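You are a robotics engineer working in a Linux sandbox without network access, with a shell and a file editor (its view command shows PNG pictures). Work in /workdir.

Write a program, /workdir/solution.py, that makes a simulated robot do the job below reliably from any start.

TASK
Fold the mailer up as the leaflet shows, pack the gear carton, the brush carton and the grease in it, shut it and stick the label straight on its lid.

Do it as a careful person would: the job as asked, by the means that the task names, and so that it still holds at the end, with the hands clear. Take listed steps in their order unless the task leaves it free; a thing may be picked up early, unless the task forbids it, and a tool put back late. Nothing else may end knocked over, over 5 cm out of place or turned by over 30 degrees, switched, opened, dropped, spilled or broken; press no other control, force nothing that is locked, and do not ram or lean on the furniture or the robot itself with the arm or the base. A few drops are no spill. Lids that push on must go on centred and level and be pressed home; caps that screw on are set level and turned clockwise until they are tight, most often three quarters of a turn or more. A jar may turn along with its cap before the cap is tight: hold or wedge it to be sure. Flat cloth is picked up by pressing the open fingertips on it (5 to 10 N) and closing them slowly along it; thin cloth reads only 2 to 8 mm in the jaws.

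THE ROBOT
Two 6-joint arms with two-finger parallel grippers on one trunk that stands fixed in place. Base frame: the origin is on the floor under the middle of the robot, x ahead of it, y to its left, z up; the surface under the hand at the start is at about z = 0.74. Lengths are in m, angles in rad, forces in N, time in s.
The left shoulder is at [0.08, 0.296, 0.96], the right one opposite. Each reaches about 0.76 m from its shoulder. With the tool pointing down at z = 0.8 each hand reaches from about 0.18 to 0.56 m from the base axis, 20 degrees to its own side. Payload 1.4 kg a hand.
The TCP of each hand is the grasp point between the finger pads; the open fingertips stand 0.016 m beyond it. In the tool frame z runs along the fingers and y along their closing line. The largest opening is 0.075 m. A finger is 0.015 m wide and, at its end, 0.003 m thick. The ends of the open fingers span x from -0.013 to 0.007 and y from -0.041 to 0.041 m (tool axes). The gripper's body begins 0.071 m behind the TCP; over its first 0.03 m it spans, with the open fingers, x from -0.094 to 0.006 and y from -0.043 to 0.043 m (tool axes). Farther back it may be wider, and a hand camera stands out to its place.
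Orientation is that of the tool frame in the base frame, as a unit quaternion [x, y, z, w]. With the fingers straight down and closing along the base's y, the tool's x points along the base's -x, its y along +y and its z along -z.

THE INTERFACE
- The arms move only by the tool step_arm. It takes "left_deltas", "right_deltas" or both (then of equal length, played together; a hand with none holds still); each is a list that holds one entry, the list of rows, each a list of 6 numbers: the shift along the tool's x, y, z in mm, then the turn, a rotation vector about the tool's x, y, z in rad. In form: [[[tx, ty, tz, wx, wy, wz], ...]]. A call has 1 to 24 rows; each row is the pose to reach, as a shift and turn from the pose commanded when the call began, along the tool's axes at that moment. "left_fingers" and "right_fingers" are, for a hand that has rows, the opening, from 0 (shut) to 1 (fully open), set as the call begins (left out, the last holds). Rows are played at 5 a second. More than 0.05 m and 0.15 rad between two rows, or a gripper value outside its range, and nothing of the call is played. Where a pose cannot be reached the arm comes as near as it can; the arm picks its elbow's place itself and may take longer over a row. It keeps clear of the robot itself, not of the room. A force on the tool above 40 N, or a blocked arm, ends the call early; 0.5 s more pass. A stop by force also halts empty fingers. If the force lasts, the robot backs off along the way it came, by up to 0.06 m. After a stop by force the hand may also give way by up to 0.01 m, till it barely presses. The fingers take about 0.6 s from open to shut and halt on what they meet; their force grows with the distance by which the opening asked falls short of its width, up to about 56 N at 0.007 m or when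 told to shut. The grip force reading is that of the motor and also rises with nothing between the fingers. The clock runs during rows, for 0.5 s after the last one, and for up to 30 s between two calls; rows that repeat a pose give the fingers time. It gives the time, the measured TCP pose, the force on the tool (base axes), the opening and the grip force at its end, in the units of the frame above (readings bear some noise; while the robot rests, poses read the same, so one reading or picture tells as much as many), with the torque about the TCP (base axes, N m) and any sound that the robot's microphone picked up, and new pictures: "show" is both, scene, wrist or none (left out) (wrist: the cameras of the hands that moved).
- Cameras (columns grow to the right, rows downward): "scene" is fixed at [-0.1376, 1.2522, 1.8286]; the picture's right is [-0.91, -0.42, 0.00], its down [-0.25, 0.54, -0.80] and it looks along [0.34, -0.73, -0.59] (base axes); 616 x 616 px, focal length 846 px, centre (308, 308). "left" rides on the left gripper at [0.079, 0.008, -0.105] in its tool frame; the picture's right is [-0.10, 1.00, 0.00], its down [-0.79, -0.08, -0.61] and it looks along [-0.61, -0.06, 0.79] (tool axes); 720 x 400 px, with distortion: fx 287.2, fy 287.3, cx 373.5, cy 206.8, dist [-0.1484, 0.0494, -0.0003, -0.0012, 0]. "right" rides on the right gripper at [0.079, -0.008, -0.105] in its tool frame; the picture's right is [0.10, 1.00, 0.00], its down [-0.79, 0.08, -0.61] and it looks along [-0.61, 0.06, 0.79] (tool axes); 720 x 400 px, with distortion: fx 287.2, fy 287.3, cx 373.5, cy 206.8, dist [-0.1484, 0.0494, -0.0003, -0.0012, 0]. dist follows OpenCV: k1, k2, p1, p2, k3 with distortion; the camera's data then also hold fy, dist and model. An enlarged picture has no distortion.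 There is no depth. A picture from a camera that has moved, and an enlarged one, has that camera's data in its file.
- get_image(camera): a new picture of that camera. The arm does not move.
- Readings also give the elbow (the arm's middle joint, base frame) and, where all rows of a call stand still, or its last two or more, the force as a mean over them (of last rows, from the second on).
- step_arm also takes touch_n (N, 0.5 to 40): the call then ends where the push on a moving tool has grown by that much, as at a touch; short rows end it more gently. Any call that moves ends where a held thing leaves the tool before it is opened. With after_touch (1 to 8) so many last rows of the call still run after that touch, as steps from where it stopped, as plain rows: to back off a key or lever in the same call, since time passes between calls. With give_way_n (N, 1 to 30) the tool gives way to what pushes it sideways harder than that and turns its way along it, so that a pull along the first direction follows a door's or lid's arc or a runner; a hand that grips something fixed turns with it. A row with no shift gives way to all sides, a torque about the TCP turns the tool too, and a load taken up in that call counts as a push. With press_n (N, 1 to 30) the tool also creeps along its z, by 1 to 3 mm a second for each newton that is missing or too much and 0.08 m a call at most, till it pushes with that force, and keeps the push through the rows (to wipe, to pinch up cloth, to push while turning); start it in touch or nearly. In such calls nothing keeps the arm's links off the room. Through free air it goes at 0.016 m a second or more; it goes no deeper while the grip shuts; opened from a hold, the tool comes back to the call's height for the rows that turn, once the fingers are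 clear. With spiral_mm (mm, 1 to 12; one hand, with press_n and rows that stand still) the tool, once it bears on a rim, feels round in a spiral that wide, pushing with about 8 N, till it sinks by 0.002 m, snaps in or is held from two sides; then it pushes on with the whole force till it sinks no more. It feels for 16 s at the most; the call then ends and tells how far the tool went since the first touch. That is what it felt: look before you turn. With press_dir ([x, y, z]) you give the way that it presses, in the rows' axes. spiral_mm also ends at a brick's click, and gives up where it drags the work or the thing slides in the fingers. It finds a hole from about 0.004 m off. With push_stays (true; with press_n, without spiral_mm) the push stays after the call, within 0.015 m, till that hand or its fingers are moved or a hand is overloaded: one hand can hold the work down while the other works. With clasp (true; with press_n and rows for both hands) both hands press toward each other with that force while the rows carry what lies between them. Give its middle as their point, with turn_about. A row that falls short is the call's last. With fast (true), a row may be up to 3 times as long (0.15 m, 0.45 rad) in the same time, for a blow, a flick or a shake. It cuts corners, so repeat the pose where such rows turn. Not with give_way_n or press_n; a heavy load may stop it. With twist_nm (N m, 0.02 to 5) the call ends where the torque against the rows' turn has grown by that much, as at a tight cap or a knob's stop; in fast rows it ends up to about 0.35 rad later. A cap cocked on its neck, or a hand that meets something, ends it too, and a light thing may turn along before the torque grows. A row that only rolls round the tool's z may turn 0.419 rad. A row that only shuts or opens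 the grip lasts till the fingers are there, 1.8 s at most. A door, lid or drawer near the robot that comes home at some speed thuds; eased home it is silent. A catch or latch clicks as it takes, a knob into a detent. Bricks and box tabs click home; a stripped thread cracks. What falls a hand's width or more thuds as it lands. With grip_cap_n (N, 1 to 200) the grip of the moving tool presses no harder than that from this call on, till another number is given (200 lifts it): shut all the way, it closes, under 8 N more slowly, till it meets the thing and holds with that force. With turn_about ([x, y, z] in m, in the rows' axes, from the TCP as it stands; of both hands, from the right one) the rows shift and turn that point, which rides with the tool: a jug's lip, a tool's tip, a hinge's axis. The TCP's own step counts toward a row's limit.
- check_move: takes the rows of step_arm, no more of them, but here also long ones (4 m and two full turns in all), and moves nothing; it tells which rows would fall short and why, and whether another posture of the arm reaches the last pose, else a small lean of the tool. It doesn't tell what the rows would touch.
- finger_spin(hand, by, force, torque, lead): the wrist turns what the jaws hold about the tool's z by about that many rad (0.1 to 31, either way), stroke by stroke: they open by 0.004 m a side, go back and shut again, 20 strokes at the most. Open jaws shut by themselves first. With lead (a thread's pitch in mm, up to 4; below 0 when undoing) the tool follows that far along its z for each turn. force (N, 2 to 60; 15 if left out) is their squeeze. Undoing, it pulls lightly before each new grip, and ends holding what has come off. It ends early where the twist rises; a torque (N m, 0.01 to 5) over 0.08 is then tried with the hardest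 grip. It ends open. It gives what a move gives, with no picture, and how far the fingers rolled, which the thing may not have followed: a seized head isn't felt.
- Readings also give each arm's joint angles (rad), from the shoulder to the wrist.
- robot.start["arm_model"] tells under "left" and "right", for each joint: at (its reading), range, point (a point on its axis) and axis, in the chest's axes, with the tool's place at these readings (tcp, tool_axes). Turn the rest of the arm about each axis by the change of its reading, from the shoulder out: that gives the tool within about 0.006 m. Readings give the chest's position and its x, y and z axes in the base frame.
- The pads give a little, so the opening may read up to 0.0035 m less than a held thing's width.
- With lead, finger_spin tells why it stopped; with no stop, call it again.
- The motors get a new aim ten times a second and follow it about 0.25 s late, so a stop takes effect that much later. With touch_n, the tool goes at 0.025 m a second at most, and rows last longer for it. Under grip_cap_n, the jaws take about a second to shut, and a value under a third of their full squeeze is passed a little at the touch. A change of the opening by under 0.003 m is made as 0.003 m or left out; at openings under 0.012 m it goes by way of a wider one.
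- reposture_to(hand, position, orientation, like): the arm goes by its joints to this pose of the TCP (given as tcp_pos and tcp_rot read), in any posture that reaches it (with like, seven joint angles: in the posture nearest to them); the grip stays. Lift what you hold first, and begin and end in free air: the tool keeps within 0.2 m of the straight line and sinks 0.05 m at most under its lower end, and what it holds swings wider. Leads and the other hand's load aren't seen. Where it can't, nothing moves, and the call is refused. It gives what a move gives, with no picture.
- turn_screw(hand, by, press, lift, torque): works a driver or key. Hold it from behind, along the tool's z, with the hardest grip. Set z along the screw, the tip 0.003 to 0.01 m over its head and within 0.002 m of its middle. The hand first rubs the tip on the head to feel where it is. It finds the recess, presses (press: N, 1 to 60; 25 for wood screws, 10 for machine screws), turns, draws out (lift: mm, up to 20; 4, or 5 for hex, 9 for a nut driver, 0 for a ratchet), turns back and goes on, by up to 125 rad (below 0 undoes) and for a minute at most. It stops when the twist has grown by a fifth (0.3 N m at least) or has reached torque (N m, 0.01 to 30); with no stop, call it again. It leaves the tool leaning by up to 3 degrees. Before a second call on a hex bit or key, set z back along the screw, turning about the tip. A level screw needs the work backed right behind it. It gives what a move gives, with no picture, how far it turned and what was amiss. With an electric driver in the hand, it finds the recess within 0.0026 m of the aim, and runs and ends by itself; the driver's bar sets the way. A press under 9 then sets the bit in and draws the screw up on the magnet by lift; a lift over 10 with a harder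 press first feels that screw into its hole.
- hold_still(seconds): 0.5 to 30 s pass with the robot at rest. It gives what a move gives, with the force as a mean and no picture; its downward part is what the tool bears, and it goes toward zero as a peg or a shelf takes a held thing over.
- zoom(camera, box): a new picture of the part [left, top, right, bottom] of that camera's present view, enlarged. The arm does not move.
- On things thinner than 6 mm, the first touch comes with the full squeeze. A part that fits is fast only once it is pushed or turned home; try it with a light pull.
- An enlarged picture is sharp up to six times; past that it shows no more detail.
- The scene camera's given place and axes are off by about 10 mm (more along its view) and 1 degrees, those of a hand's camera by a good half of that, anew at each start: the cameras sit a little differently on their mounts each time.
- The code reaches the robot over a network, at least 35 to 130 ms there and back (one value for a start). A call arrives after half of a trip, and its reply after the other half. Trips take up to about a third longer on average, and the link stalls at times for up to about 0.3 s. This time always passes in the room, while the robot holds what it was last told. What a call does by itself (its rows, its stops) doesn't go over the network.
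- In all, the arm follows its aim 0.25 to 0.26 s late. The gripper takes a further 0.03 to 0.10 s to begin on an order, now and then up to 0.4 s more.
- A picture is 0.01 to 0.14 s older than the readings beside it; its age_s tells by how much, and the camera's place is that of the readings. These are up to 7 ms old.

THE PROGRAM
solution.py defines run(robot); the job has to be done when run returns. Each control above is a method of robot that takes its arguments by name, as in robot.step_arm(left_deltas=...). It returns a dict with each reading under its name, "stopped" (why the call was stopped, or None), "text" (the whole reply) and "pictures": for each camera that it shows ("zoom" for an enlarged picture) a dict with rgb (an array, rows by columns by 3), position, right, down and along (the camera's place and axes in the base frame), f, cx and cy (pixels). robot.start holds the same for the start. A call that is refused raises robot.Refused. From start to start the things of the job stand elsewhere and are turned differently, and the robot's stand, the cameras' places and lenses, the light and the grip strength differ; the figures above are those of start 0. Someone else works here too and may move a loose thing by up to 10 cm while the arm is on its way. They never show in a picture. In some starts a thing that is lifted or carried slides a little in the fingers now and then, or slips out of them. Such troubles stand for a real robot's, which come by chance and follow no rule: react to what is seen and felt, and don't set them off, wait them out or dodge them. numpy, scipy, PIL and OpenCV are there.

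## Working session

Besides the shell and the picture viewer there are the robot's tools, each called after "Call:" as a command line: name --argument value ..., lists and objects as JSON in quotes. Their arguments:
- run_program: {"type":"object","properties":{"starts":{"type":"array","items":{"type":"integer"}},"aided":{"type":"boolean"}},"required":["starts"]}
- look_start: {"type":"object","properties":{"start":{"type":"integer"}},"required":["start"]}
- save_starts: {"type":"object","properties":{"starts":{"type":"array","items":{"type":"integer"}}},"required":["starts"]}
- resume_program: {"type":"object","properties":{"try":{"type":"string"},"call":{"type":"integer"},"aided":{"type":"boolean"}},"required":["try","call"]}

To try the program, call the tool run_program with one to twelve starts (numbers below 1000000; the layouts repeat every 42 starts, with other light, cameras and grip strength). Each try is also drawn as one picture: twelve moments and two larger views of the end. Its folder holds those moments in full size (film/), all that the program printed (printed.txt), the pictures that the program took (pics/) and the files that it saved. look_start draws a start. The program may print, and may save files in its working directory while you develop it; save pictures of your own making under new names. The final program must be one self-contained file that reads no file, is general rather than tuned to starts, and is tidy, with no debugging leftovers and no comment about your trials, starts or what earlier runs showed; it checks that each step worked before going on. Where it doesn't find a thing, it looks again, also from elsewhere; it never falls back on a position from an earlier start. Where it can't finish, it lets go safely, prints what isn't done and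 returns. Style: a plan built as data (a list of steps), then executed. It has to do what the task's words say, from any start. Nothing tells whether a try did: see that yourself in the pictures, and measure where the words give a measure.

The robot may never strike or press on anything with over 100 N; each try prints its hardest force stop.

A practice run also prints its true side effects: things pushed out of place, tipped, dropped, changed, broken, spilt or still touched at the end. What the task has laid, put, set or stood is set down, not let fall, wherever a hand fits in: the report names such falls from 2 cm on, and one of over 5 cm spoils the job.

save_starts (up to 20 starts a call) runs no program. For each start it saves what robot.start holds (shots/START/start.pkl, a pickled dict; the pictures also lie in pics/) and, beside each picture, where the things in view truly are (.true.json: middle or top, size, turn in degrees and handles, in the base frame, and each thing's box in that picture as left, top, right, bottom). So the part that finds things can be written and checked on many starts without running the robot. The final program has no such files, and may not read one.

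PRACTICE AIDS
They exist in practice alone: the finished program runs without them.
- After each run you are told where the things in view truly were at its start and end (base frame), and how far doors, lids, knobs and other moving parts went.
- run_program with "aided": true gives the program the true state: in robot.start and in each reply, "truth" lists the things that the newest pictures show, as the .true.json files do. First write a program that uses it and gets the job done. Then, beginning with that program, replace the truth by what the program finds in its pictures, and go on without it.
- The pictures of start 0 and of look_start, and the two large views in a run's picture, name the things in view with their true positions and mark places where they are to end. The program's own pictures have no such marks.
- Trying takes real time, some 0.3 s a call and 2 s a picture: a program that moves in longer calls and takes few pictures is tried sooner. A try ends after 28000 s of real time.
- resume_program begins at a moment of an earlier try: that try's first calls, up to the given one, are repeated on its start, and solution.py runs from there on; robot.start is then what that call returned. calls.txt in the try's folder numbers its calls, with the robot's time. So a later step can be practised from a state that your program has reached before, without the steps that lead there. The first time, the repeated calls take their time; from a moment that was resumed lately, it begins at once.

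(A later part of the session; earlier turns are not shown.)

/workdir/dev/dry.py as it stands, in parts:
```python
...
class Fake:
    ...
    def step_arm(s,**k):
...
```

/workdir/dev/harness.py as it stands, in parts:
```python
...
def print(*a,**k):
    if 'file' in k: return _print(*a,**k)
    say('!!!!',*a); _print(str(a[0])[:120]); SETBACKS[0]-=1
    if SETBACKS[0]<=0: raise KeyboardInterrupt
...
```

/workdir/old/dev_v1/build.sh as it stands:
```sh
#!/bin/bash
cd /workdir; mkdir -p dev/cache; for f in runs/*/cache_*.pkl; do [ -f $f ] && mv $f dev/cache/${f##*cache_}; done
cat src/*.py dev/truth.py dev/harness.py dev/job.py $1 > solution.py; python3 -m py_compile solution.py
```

```bash
cd /workdir; grep -A26 -m1 "passed its limit" runs/070_start5/log.txt | cut -c1-170; echo; grep -B12 -A6 -m1 "passed its limit" runs/070_start9/log.txt | cut -c1-170; echo;  grep -B3 -A8 -m1 "fell short" runs/070_start3/log.txt | cut -c1-200;  grep -B3 -A3 -m1 "fell short" runs/070_start6/log.txt | cut -c1-200; grep -B3 -m1 "fell short" runs/070_start11/log.txt | cut -c1-200
```

```text
   !! 365 stopped in row 2 (left hand): the force on the tool passed its limit at 40 N (the readings
!!!! Setback at 'roll and lock the left wall': stopped in row 2 (left hand): the force on the tool passed its limit at 40 N (the readings are from after the stop); the co
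  let go 365
     . 370 R [52 -61 36] m[-2 -2 1] F[-0 -0 0] w2.6 li=108 box[-2.7 -3.1 1.0]
     . 371 R [54 -65 34] m[-4 2 3] F[0 -0 1] w27.5  box[-2.7 -3.3 1.2]
     . 372 R [52 -64 112] m[-2 1 5] F[-0 0 0] w27.5  box[-2.7 -3.2 1.4]
   measure [374, 375] [384 204 -1] moved[-1.3 -3.4 0.9] 1.3s sc 249 ag 0.87 err[1.4 -0.3 -0.5] back=87(87) lo=90(90) lt=67(70) li=88(108)
  take L-1 WallPinch 375
   measure [377, 378] [384 204 -1] moved[0.3 0.4 0.0] 0.2s sc 214 ag 0.90 err[1.7 0.1 -0.4] li=87(108)
     . 379 R [54 -63 65] m[-2 6 2] F[-0 0 0] w32.0  box[-1.8 -0.2 0.3]
     . 380 R [53 -63 36] m[-1 5 1] F[-0 1 -0] w32.0  box[-1.6 -0.2 0.1]
     . 381 R [54 -60 35] m[-2 4 2] F[-0 0 0] w2.6 li=64 lt=53 back=85 box[-1.8 -5.4 0.8]
     . 382 R [54 -61 35] m[-2 4 2] F[-0 0 -8] w2.6  box[-2.0 -5.5 1.0]
   measure [384, 385, 386] [379 205 0] moved[-0.8 -5.8 0.8] 1.2s sc 216 ag 0.81 err[1.2 -0.3 -0.3] lo=53(90)
  do lock_side_moves  L-1 WallPinch try 0 386
     . 388 L [-190 -18 50] m[-1 8 5] F[0 2 -0] w52.4 lo=52 lbe=87 box[-1.2 0.3 0.1]
     . 389 L [-116 -18 85] m[-4 8 4] F[1 3 -1] w52.4  box[-1.2 0.3 0.1]
     . 390 L [-85 -19 76] m[-7 16 10] F[0 2 -1] w52.4  box[-1.2 0.3 0.1]
     . 391 L [-92 -20 50] m[13 17 8] F[2 4 -6] w52.5 li=60 lo=36 lt=63 lbe=81 box[-1.2 0.3 0.1]
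     . 392 L [-105 -19 38] m[28 15 6] F[4 4 -6] w47.9 lo=20 lt=69 lbe=79 box[-1.2 0.3 0.1]
     . 393 L [-85 -20 22] m[7 16 9] F[1 2 -3] w42.0 lfe=99 li=91 lbe=98 lt=84 box[-1.2 0.3 0.1]
     . 394 L [-80 -14 15] m[-0 10 5] F[-0 3 -6] w36.0 lfe=93 li=97 lo=27 lbe=91 lt=86 box[-1.1 0.3 0.0]
     . 395 L [-82 -15 16] m[-1 11 6] F[-0 2 -3] w27.0 lfe=95 lo=33 box[-1.2 0.3 0.1]
     . 396 L [-87 -15 16] m[-0 11 6] F[-0 2 -2] w19.0  box[-1.2 0.3 0.1]
     . 397 L [-90 -13 17] m[0 9 5] F[0 2 -1] w13.9  box[-1.2 0.3 0.1]
     . 398 L [-89 -15 16] m[-2 11 6] F[-0 2 -4] w2.6 lfe=91 li=103 lo=29 lt=80 lbe=88 box[-1.2 0.3 0.1]
!!!! Setback at 'roll and lock the left wall': the left hand has no proper grip

     . 359 R [205 -14 12] m[-0 4 -0] F[-1 1 0] w0.0  box[-2.7 7.4 2.4] tilt 1
     . 360 L [-55 -52 35] m[5 -3 2] F[1 -0 -8] w2.6  box[-4.8 6.7 2.4] tilt 1
     . 361 R [89 -11 98] m[-2 1 -0] F[-2 1 -1] w0.0 ri=12 rt=67 rfe=85 ro=51 box[-4.1 6.0 1.8]
     . 363 R [203 -12 112] m[-1 2 1] F[-1 1 0] w0.0 ri=3 rt=35 box[-4.2 5.5 1.4]
   measure [365, 366, 367] [372 -86 20] moved[-4.4 6.9 1.7] 2.4s sc 167 ag 0.71 err[-0.6 1.6 0.1] ro=41(51) rt=0(35) lfe=97(90)
  do lock_side_moves  R+1 WallPinch try 0 367
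     . 369 R [206 -12 33] m[1 2 1] F[-0 1 0] w52.5 ro=25 box[0.5 -1.6 -0.0]
     . 370 R [122 -12 89] m[-1 2 -1] F[-2 2 -1] w52.4 ri=8 rt=59 ro=58 box[0.5 -1.6 -0.0]
     . 371 R [88 -7 85] m[4 3 1] F[-1 1 -3] w52.4 ri=10 rt=71 rfe=88 ro=72 box[0.5 -1.6 -0.0]
     . 372 R [83 -7 62] m[-3 3 -3] F[-0 4 -8] w52.4 ri=29 rt=82 box[0.5 -1.6 -0.0]
     . 373 R [85 -0 61] m[-7 -3 -17] F[-0 12 -20] w49.0 ri=40 rt=74 box[0.5 -1.6 -0.0]
     . 374 R [88 2 55] m[-10 -5 -24] F[-1 18 -29] w42.2 ri=60 rt=58 ro=75 box[0.7 -1.3 -0.3]
   !! 375 stopped in row 3 (right hand): the force on the tool passed its limit at 47 N (the reading
!!!! Setback at 'roll and lock the right wall': stopped in row 3 (right hand): the force on the tool passed its limit at 47 N (the readings are from after the stop); the 
  let go 375
     . 381 L [-50 -60 36] m[3 -1 1] F[1 -0 -0] w2.6  box[4.4 -5.5 -1.6]
     . 382 L [-48 -61 37] m[1 0 0] F[0 -0 -0] w27.5  box[4.4 -5.5 -1.6]
     . 383 L [-48 -61 115] m[0 1 2] F[-0 0 1] w27.5  box[4.4 -5.5 -1.6]
   measure [385, 386] [370 -91 19] moved[3.4 -4.1 -1.5] 0.7s sc 183 ag 0.80 err[-1.1 1.3 0.1] rfe=84(88) ro=40(41) rt=37(45) ri=39(33) lfe=97(90)

     . 392 L [-86 -2 23] m[-3 -1 -1] F[-1 -1 0] w14.9 li=98 lt=73 box[-0.2 0.6 0.1]
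     . 393 L [-89 -2 23] m[-2 -2 -1] F[-1 -0 -2] w9.6 li=109 lfe=90 lt=69 box[-0.2 0.6 0.1]
   >> 394 left hand out of reach, approached as far as the arm can: row 4 (row 4: the arm would meet the robot's body; short by 0.
!!!! Setback at 'roll and lock the left wall': the left hand fell short of its path
  let go 394
   >> 396 left hand out of reach, approached as far as the arm can: row 1 (row 1: the arm would meet the robot's body; short by 0.
   >> 397 left hand out of reach, approached as far as the arm can: row 1 (row 1: the arm would meet the robot's body; short by 0.
   >> 398 left hand out of reach, approached as far as the arm can: row 1 (row 1: the arm would meet the robot's body; short by 0.
   !! 399 stopped in row 17 (left hand): the force on the tool passed its limit at 40 N (the reading
   measure [405, 406] [362 -17 -4] moved[0.0 0.0 0.0] 11.9s UNSOUND err[140.2 -92.7 -8.7] front=89(82) back=86(85) rfe=89(75) lo=90(90) lt=82(64) li=98(115)
   measure [409, 410] [362 -17 -4] moved[0.0 0.0 0.0] 10.7s UNSOUND err[141.2 -92.6 -8.5] front=89(82) back=86(85) lid=1(-5) rfe=89(75) lo=90(90) lt=82(64) li=98(115)
   measure [413, 414] [362 -17 -4] moved[0.0 0.0 0.0] 13.6s UNSOUND err[141.1 -93.2 -8.7] front=89(82) back=86(84) lid=1(-5) rfe=89(75) lo=90(90) lt=82(64) li=98(116)
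     . 436 R [88 -4 22] m[1 0 -0] F[0 0 -0] w14.8 ri=100 rt=72 box[0.8 0.4 -0.0]
     . 437 R [91 -4 22] m[-0 0 -0] F[0 0 -3] w8.8 ri=104 rt=76 box[1.2 0.3 -0.7]
   >> 438 right hand out of reach, approached as far as the arm can: row 4 (row 4: the arm would meet the robot's body; short by 0
!!!! Setback at 'roll and lock the right wall': the right hand fell short of its path
  let go 438
   !! 439 stopped in row 1 (right hand): the force on the tool passed its limit at 40 N (the reading
     . 443 L [-50 -59 38] m[3 -4 -1] F[2 -1 -2] w2.5 rt=79 ri=100 box[3.1 -2.2 -1.6]
     . 126 R [64 -81 38] m[-2 10 9] F[-0 4 0] w0.0 front=65 box[-2.6 -4.0 -1.4] tilt 1
     . 128 R [62 -118 63] m[0 -0 1] F[1 -3 3] w0.0 front=33 box[-3.0 -3.4 -1.8]
   >> 129 right hand out of reach, approached as far as the arm can: row 9 (row 9: the arm would meet the other arm; short by 0.00
!!!! Setback at 'lift the front wall': the right hand fell short of its path
```

```bash
cd /workdir; cp solution.py /tmp/solution_keep.py; cat > solution.py <<'E'
import numpy as np
def run(robot):
    def go(rows,**k):
        r=robot.step_arm(left_deltas=[rows],**k); print(np.round(r['left_tcp_pos'],4),r['stopped'],[l for l in r['text'].split('\n') if 'reach' in l or 'command' in l]); return r
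    go([[0,0,0,0,0,0]])
    go([[20*k,-25*k,10*k,0,0,0] for k in range(1,10)])
    go([[0,0,0,0,0,0]]*2)
    go([[-20,0,0,0,0,0]]*2)
    go([[-40,0,0,0,0,0]]*2)
    go([[30*k,0,0,0,0,0] for k in range(1,6)]+[[150-30*k,0,0,0,0,0] for k in range(1,6)])
    go([[0,0,0,0,0,0]]*2)
    print(robot.check_move(left_deltas=[[[30*k,0,0,0,0,0] for k in range(1,6)]]))
E
grep -n "rfe=\|## \|take\|do " runs/070_start9/log.txt | sed -n '/turn in the right ears/,/lock_side_moves  R/p' | cut -c1-150 | head -50
```

```text
134:## turn in the right ears | call 208 t 450 pics 53 cpu 74 real 975
135:  take R+1 WallPinch 208
147:  do ear_moves {'end': 'front'} R+1 WallPinch try 0 225
149:     . 228 R [52 -40 23] m[-1 4 -1] F[-1 -0 -1] w0.0 rfe=164 box[-1.0 -0.6 0.2]
150:     . 232 R [133 -5 78] m[-0 0 -0] F[0 -0 -0] w0.0 rfe=93 box[-0.9 -0.7 0.1]
151:   measure [234, 235, 236] [368 44 -11] moved[-1.3 0.5 0.3] 0.6s sc 234 ag 0.82 err[-0.3 1.2 0.0] rfe=92(93)
152:  do ear_moves {'end': 'back'} R+1 WallPinch try 0 236
155:     . 244 R [133 8 84] m[0 0 -0] F[-0 0 -0] w0.0 rfe=74 rbe=88 box[0.2 -1.4 -0.2]
157:## turn in the left ears | call 249 t 544 pics 64 cpu 82 real 1193
158:  take L-1 WallPinch 249
171:  do ear_moves {'end': 'front'} L-1 WallPinch try 0 268
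176:  do ear_moves {'end': 'back'} L-1 WallPinch try 0 279
181:## roll and lock the left wall | call 292 t 639 pics 75 cpu 86 real 1367
182:  do raise_side_moves  L-1 WallPinch try 0 292
192:  do square_back_moves  L-1 WallPinch try 0 306
197:  do lock_side_moves  L-1 WallPinch try 0 314
213:## roll and lock the right wall | call 333 t 716 pics 84 cpu 92 real 1540
214:  take R+1 WallPinch 333
227:  do raise_side_moves  R+1 WallPinch try 0 354
234:     . 361 R [89 -11 98] m[-2 1 -0] F[-2 1 -1] w0.0 ri=12 rt=67 rfe=85 ro=51 box[-4.1 6.0 1.8]
237:  do lock_side_moves  R+1 WallPinch try 0 367
```

Call:
run_program --starts '[0]' --aided true

```text
start 0: the program ran to its end; ended at 8 s after 8 calls; force stops 0; side effects: none; picture: runs/071_start0/film.png
truly, at the start (base frame, m): mailer middle [0.377, 0.004, 0.741], turned -104.0 degrees; gear carton middle [0.301, 0.287, 0.75], turned -97.0 degrees; mailer inside top [0.381, 0.003, 0.743], turned -104.0 degrees; brush carton middle [0.638, 0.302, 0.749], turned 142.0 degrees; grease middle [0.419, 0.329, 0.75], turned 54.0 degrees; label middle [0.46, -0.302, 0.815], turned -61.0 degrees; mailer right outer wall middle [0.347, -0.114, 0.741], turned to -0.0 degrees (shut 90.0, open 0.0); mailer right front ear middle [0.267, -0.086, 0.741], turned to -0.0 degrees (shut 90.0, open 0.0); mailer right wall top middle [0.339, -0.146, 0.741], turned to 0.0 degrees (shut 90.0, open 0.0); mailer right inner wall middle [0.331, -0.177, 0.741], turned to 0.0 degrees (shut 90.0, open 0.0); mailer left front ear middle [0.323, 0.136, 0.741], turned to -0.0 degrees (shut 90.0, open 0.0); mailer right back ear middle [0.43, -0.127, 0.741], turned to 0.0 degrees (shut 90.0, open 0.0); mailer front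 wall middle [0.294, 0.025, 0.741], turned to 0.0 degrees (shut 90.0, open 0.0); mailer left inner wall middle [0.423, 0.185, 0.741], turned to 0.0 degrees (shut 90.0, open 0.0); mailer left wall top middle [0.415, 0.155, 0.741], turned to 0.0 degrees (shut 90.0, open 0.0); mailer back wall middle [0.46, -0.017, 0.741], turned to -0.0 degrees (shut 90.0, open 0.0)
truly, at the end (base frame, m): mailer middle [0.377, 0.004, 0.741], turned -104.0 degrees; gear carton middle [0.301, 0.287, 0.75], turned -97.0 degrees; mailer inside top [0.381, 0.003, 0.743], turned -104.0 degrees; brush carton middle [0.638, 0.302, 0.749], turned 142.0 degrees; grease middle [0.419, 0.329, 0.75], turned 54.0 degrees; label middle [0.46, -0.302, 0.815], turned -61.0 degrees; mailer front wall middle [0.294, 0.025, 0.741], turned to 0.0 degrees (shut 90.0, open 0.0); mailer right outer wall middle [0.347, -0.114, 0.741], turned to -0.0 degrees (shut 90.0, open 0.0); mailer right front ear middle [0.267, -0.086, 0.741], turned to -0.0 degrees (shut 90.0, open 0.0); mailer right wall top middle [0.339, -0.146, 0.741], turned to 0.0 degrees (shut 90.0, open 0.0); mailer right inner wall middle [0.331, -0.177, 0.741], turned to 0.0 degrees (shut 90.0, open 0.0); mailer left front ear middle [0.323, 0.136, 0.741], turned to -0.0 degrees (shut 90.0, open 0.0); mailer right back ear middle [0.43, -0.127, 0.741], turned to 0.0 degrees (shut 90.0, open 0.0); mailer back wall middle [0.46, -0.017, 0.741], turned to -0.0 degrees (shut 90.0, open 0.0); mailer right lid wing middle [0.517, -0.137, 0.741], turned to 0.0 degrees (shut 90.0, open 0.0); mailer left outer wall middle [0.407, 0.123, 0.741], turned to -0.0 degrees (shut 90.0, open 0.0)
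truly, parts that move: mailer right outer wall turns from 90 (shut) to 0 (open) degrees: -0 at the start, -0 to -0 on the way, -0 at the end; mailer right front ear turns from 90 (shut) to 0 (open) degrees: -0 at the start, -0 to -0 on the way, -0 at the end; mailer right wall top turns from 90 (shut) to 0 (open) degrees: 0 at the start, 0 to 0 on the way, 0 at the end; mailer right inner wall turns from 90 (shut) to 0 (open) degrees: 0 at the start, 0 to 0 on the way, 0 at the end; mailer left front ear turns from 90 (shut) to 0 (open) degrees: -0 at the start, -0 to -0 on the way, -0 at the end; mailer right back ear turns from 90 (shut) to 0 (open) degrees: 0 at the start, 0 to 0 on the way, 0 at the end; mailer front wall turns from 90 (shut) to 0 (open) degrees: 0 at the start, 0 to 0 on the way, 0 at the end; mailer left inner wall turns from 90 (shut) to 0 (open) degrees: 0 at the start, 0 to 0 on the way, 0 at the end
ze': [0.142, 0.086], 'yaw': -104.0}, {'name': 'brush carton', 'centre': [0.638, 0.302, 0.749], 'size': [0.05, 0.034, 0.018], 'yaw': 142.0, 'tilt': 0, 'foot_top_z': [0.74, 0.758]}, {'name': 'grease', 'centre': [0.419, 0.329, 0.75], 'size': [0.042, 0.042, 0.02], 'yaw': 54.0, 'tilt': 0, 'foot_top_z': [0.74, 0.76]}, {'name': 'label', 'centre': [0.46, -0.302, 0.815], 'size': [0.056, 0.08, 0.0], 'yaw': -61.0, 'tilt': 0, 'foot_top_z': [0.815, 0.816]}, {'name': 'mailer front wall', 'centre': [0.294, 0.025, 0.741], 'moves': 'turns', 'axis': [0.24, 0.97, 0.0], 'pivot': [0.322, 0.018, 0.741], 'now': 0.0, 'shut_open': [90.0, 0.0]}, {'name': 'mailer right outer wall', 'centre': [0.347, -0.114, 0.741], 'moves': 'turns', 'axis': [-0.97, 0.24, 0.0], 'pivot': [0.354, -0.086, 0.741], 'now': -0.0, 'shut_open': [90.0, 0.0]}, {'name': 'mailer right front ear', 'centre':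 [0.267, -0.086, 0.741], 'handles': [[0.266, -0.106, 0.741]], 'moves': 'turns', 'axis': [-0.97, 0.24, 0.0], 'pivot': [0.271, -0.062, 0.741], 'now': -0.0, 'shut_open': [90.0, 0.0]}, {'name': 'mailer right wall top', 'centre': [0.339, -0.146, 0.741], 'moves': 'turns', 'axis': [-0.97, 0.24, 0.0], 'pivot': [0.34, -0.142, 0.741], 'now': 0.0, 'shut_open': [90.0, 0.0]}, {'name': 'mailer right inner wall', 'centre': [0.331, -0.177, 0.741], 'handles': [[0.326, -0.197, 0.741]], 'moves': 'turns', 'axis': [-0.97, 0.24, 0.0], 'pivot': [0.338, -0.149, 0.741], 'now': 0.0, 'shut_open': [90.0, 0.0]}, {'name': 'mailer left front ear', 'centre': [0.323, 0.136, 0.741], 'handles': [[0.332, 0.154, 0.741]], 'moves': 'turns', 'axis': [0.97, -0.24, 0.0], 'pivot': [0.315, 0.113, 0.741], 'now': -0.0, 'shut_open': [90.0, 0.0]}, {'name': 'mailer right back ear', 'centre': [0.43, -0.127, 0.741], 'handles': [[0.422, -0.146, 0.741]], 'moves': 'turns', 'axis': [-0.97, 0.24, 0.0], 'pivot': [0.439, -0.104, 0.741], 'now': 0.0, 'shut_open': [90.0, 0.0]}, {'name': 'mailer back wall', 'centre': [0.46, -0.017, 0.741], 'moves': 'turns', 'axis': [-0.24, -0.97, 0.0], 'pivot': [0.432, -0.009, 0.741], 'now': -0.0, 'shut_open': [90.0, 0.0]}, {'name': 'mailer right lid wing', 'centre': [0.517, -0.137, 0.741], 'handles': [[0.523, -0.159, 0.741]], 'moves': 'turns', 'axis': [-0.97, 0.24, 0.0], 'pivot': [0.52, -0.116, 0.741], 'now': 0.0, 'shut_open': [90.0, 0.0]}, {'name': 'mailer left outer wall', 'centre': [0.407, 0.123, 0.741], 'moves': 'turns', 'axis': [0.97, -0.24, 0.0], 'pivot': [0.4, 0.095, 0.741], 'now': -0.0, 'shut_open': [90.0, 0.0]}], 'pictures': {}}
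```

```bash
cd /workdir; cut -c1-420 runs/071_start0/printed.txt; sed -n '147,156p;214,236p' runs/070_start9/log.txt | cut -c1-150; grep -h "rfe=\|lfe=" runs/070_start*/log.txt | grep -v measure | grep -o "[lr]fe=[0-9]* [lr]be=[0-9]*" | head -30 | tr '\n' ';'
```

```text
[0.3089 0.2458 0.9554] None []
[0.1481 0.0448 0.8769] None ["left hand out of reach, approached as far as the arm can: row 9 (row 9: the arm would meet the robot's body; short by 0.032 m and 0.0 rad)"]
[0.1481 0.0448 0.8769] None []
[0.1481 0.0447 0.8769] None ["left hand out of reach, approached as far as the arm can: row 1 (row 1: the arm would meet the robot's body; short by 0.021 m and 0.0 rad)"]
[0.1481 0.0447 0.8769] None ["left hand out of reach, approached as far as the arm can: row 1 (row 1: the arm would meet the robot's body; short by 0.039 m and 0.0 rad)"]
[0.1481 0.0447 0.8769] None ["left hand out of reach, approached as far as the arm can: row 1 (row 1: the arm would meet the robot's body; short by 0.03 m and 0.0 rad)"]
[0.1481 0.0447 0.8769] None []
{'stopped': None, 'text': "left hand would fall short: row 5 (row 5: the arm would meet the robot's body; short by 0.028 m and 0.0 rad; another posture of the arm reaches the last pose)", 'left hand would fall short': "row 5 (row 5: the arm would meet the robot's body; short by 0.028 m and 0.0 rad; another posture of the arm reaches the last pose)", 'truth': [{'name': 'mailer', 'centre': [0.377, 0.004, 0.741], 'size'
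  do ear_moves {'end': 'front'} R+1 WallPinch try 0 225
     . 227 R [133 -77 23] m[-0 1 0] F[1 0 0] w0.0  box[-0.4 -1.3 -0.2]
     . 228 R [52 -40 23] m[-1 4 -1] F[-1 -0 -1] w0.0 rfe=164 box[-1.0 -0.6 0.2]
     . 232 R [133 -5 78] m[-0 0 -0] F[0 -0 -0] w0.0 rfe=93 box[-0.9 -0.7 0.1]
   measure [234, 235, 236] [368 44 -11] moved[-1.3 0.5 0.3] 0.6s sc 234 ag 0.82 err[-0.3 1.2 0.0] rfe=92(93)
  do ear_moves {'end': 'back'} R+1 WallPinch try 0 236
     . 239 R [127 101 28] m[1 0 -1] F[0 -0 0] w0.0  box[0.4 -1.1 -0.1]
     . 241 R [51 44 27] m[-0 -1 -2] F[-1 1 -1] w0.0 rbe=154 back=72 box[0.2 -1.5 -0.2]
     . 244 R [133 8 84] m[0 0 -0] F[-0 0 -0] w0.0 rfe=74 rbe=88 box[0.2 -1.4 -0.2]
   measure [247, 248, 249] [368 44 -11] moved[0.2 -0.4 -0.1] 1.5s sc 233 ag 0.80 err[0.0 1.3 0.3] rbe=90(88)
  take R+1 WallPinch 333
     . 336 R [53 -58 36] m[-1 -4 1] F[-0 -0 0] w2.6 back=88 box[-0.5 -2.0 0.3]
     . 337 R [53 -61 35] m[-1 -1 2] F[-0 -0 1] w27.5  box[-0.5 -2.0 0.3]
     . 338 R [54 -64 114] m[-2 2 3] F[-0 0 1] w27.5  box[-0.5 -2.0 0.3]
   measure [343, 344] [452 -34 18] moved[0.1 -1.8 0.3] 0.2s sc 216 ag 0.83 err[0.6 0.1 -0.1] lfe=96(90)
     . 345 L [-52 -58 66] m[0 1 1] F[-0 -0 1] w32.0  box[-0.6 -0.1 0.1]
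     . 346 L [-52 -58 37] m[0 1 0] F[-0 -0 1] w32.0  box[-0.6 -0.1 0.1]
     . 347 L [-53 -57 37] m[1 0 0] F[1 -0 -0] w2.6  box[-0.8 -1.2 0.6] tilt 1
     . 348 L [-54 -56 35] m[2 -0 2] F[-0 -0 -7] w2.6  box[-0.9 -1.5 0.5]
  carry to [369 -95 18] 348
     . 349 L [-23 -156 36] m[3 1 1] F[0 0 -0] w2.6  box[29.5 -100.6 0.8]
     . 350 L [-54 -58 35] m[2 2 2] F[0 -0 -8] w2.6  box[-2.5 -2.0 0.3]
   measure [352, 353, 354] [367 -93 19] moved[-2.4 -0.9 0.4] 0.3s sc 271 ag 0.85 err[-0.1 1.1 0.1] lfe=97(90)
  do raise_side_moves  R+1 WallPinch try 0 354
     . 356 R [236 -28 57] m[-2 2 -0] F[-1 1 -0] w0.0  box[0.1 -1.1 -0.1]
     . 357 L [-52 -31 79] m[2 1 1] F[0 0 0] w2.6  box[1.3 4.0 0.4] tilt 24
     . 358 R [200 -29 7] m[-2 3 0] F[-1 1 -1] w0.0  box[1.2 5.1 0.3] tilt 24
     . 359 L [-53 -51 37] m[3 -5 2] F[0 -1 0] w2.6 ri=3 rt=4 ro=7 box[-2.7 7.4 2.4] tilt 1
     . 359 R [205 -14 12] m[-0 4 -0] F[-1 1 0] w0.0  box[-2.7 7.4 2.4] tilt 1
     . 360 L [-55 -52 35] m[5 -3 2] F[1 -0 -8] w2.6  box[-4.8 6.7 2.4] tilt 1
     . 361 R [89 -11 98] m[-2 1 -0] F[-2 1 -1] w0.0 ri=12 rt=67 rfe=85 ro=51 box[-4.1 6.0 1.8]
     . 363 R [203 -12 112] m[-1 2 1] F[-1 1 0] w0.0 ri=3 rt=35 box[-4.2 5.5 1.4]
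   measure [365, 366, 367] [372 -86 20] moved[-4.4 6.9 1.7] 2.4s sc 167 ag 0.71 err[-0.6 1.6 0.1] ro=41(51) rt=0(35) lfe=97(90)
rfe=83 rbe=85;rfe=76 rbe=85;rfe=84 rbe=88;rfe=78 rbe=87;rfe=86 rbe=88;rfe=73 rbe=87;lfe=94 lbe=91;lfe=94 lbe=90;rfe=83 rbe=87;rfe=74 rbe=88;lfe=163 lbe=;rfe=102 rbe=102;rfe=93 rbe=88;
```

```bash
cd /workdir; wc -l src/*.py; cat dev/build.sh; ls dev; ls runs | tail -20
```

```text
   119 src/a_math.py
   129 src/b_card.py
   153 src/c_view.py
   294 src/d_arm.py
   154 src/e_body.py
   259 src/f_hand.py
   339 src/g_moves.py
   159 src/h_rehearse.py
    87 src/hh_grasp.py
   125 src/i_route.py
   161 src/j_pilot.py
   116 src/k_things.py
   211 src/l_fit.py
   314 src/m_job.py
    87 src/n_survey.py
   273 src/o_plan.py
  2980 total
#!/bin/bash
# usage: dev/build.sh ['python settings'] [file]
cd /workdir; for f in runs/*/cache_*.pkl; do [ -f $f ] && mv $f dev/cache/${f##*cache_}; done
cat src/*.py dev/truth.py dev/harness.py $2 > solution.py; echo "$1" >> solution.py; python3 -m py_compile solution.py
base0.py
bot1.py
build.sh
cache
cal1.pkl
calx.pkl
coll.pkl
coll.py
coll2.pkl
coll3.pkl
data.py
dry.py
e1.py
e1_old.py
e2.py
e3.py
e4.py
e_tilt.py
feas.py
fitt.py
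frames.pkl
geo.py
harness.py
job.py
k0.py
kin.py
l.sh
last.sh
lay.py
leaf.pkl
lib.py
lib0.py
mont.py
outl.py
rect.py
rooms.py
survey.py
t1.py
t10.py
t12.py
t13.py
t14.py
t15.py
t16.py
t17.py
t18.py
t19.py
t2.py
t20.py
t21.py
t22.py
t23.py
t3.py
t30.py
t31.py
t32.py
t33.py
t4.py
t40.py
t41.py
t42.py
t5.py
t6.py
t7.py
t8.py
t9.py
tops.py
truth.py
vis0.py
068_start4
069_start1
069_start12
069_start2
069_start4
069_start5
069_start8
070_start0
070_start1
070_start10
070_start11
070_start2
070_start3
070_start4
070_start5
070_start6
070_start7
070_start8
070_start9
071_start0
```

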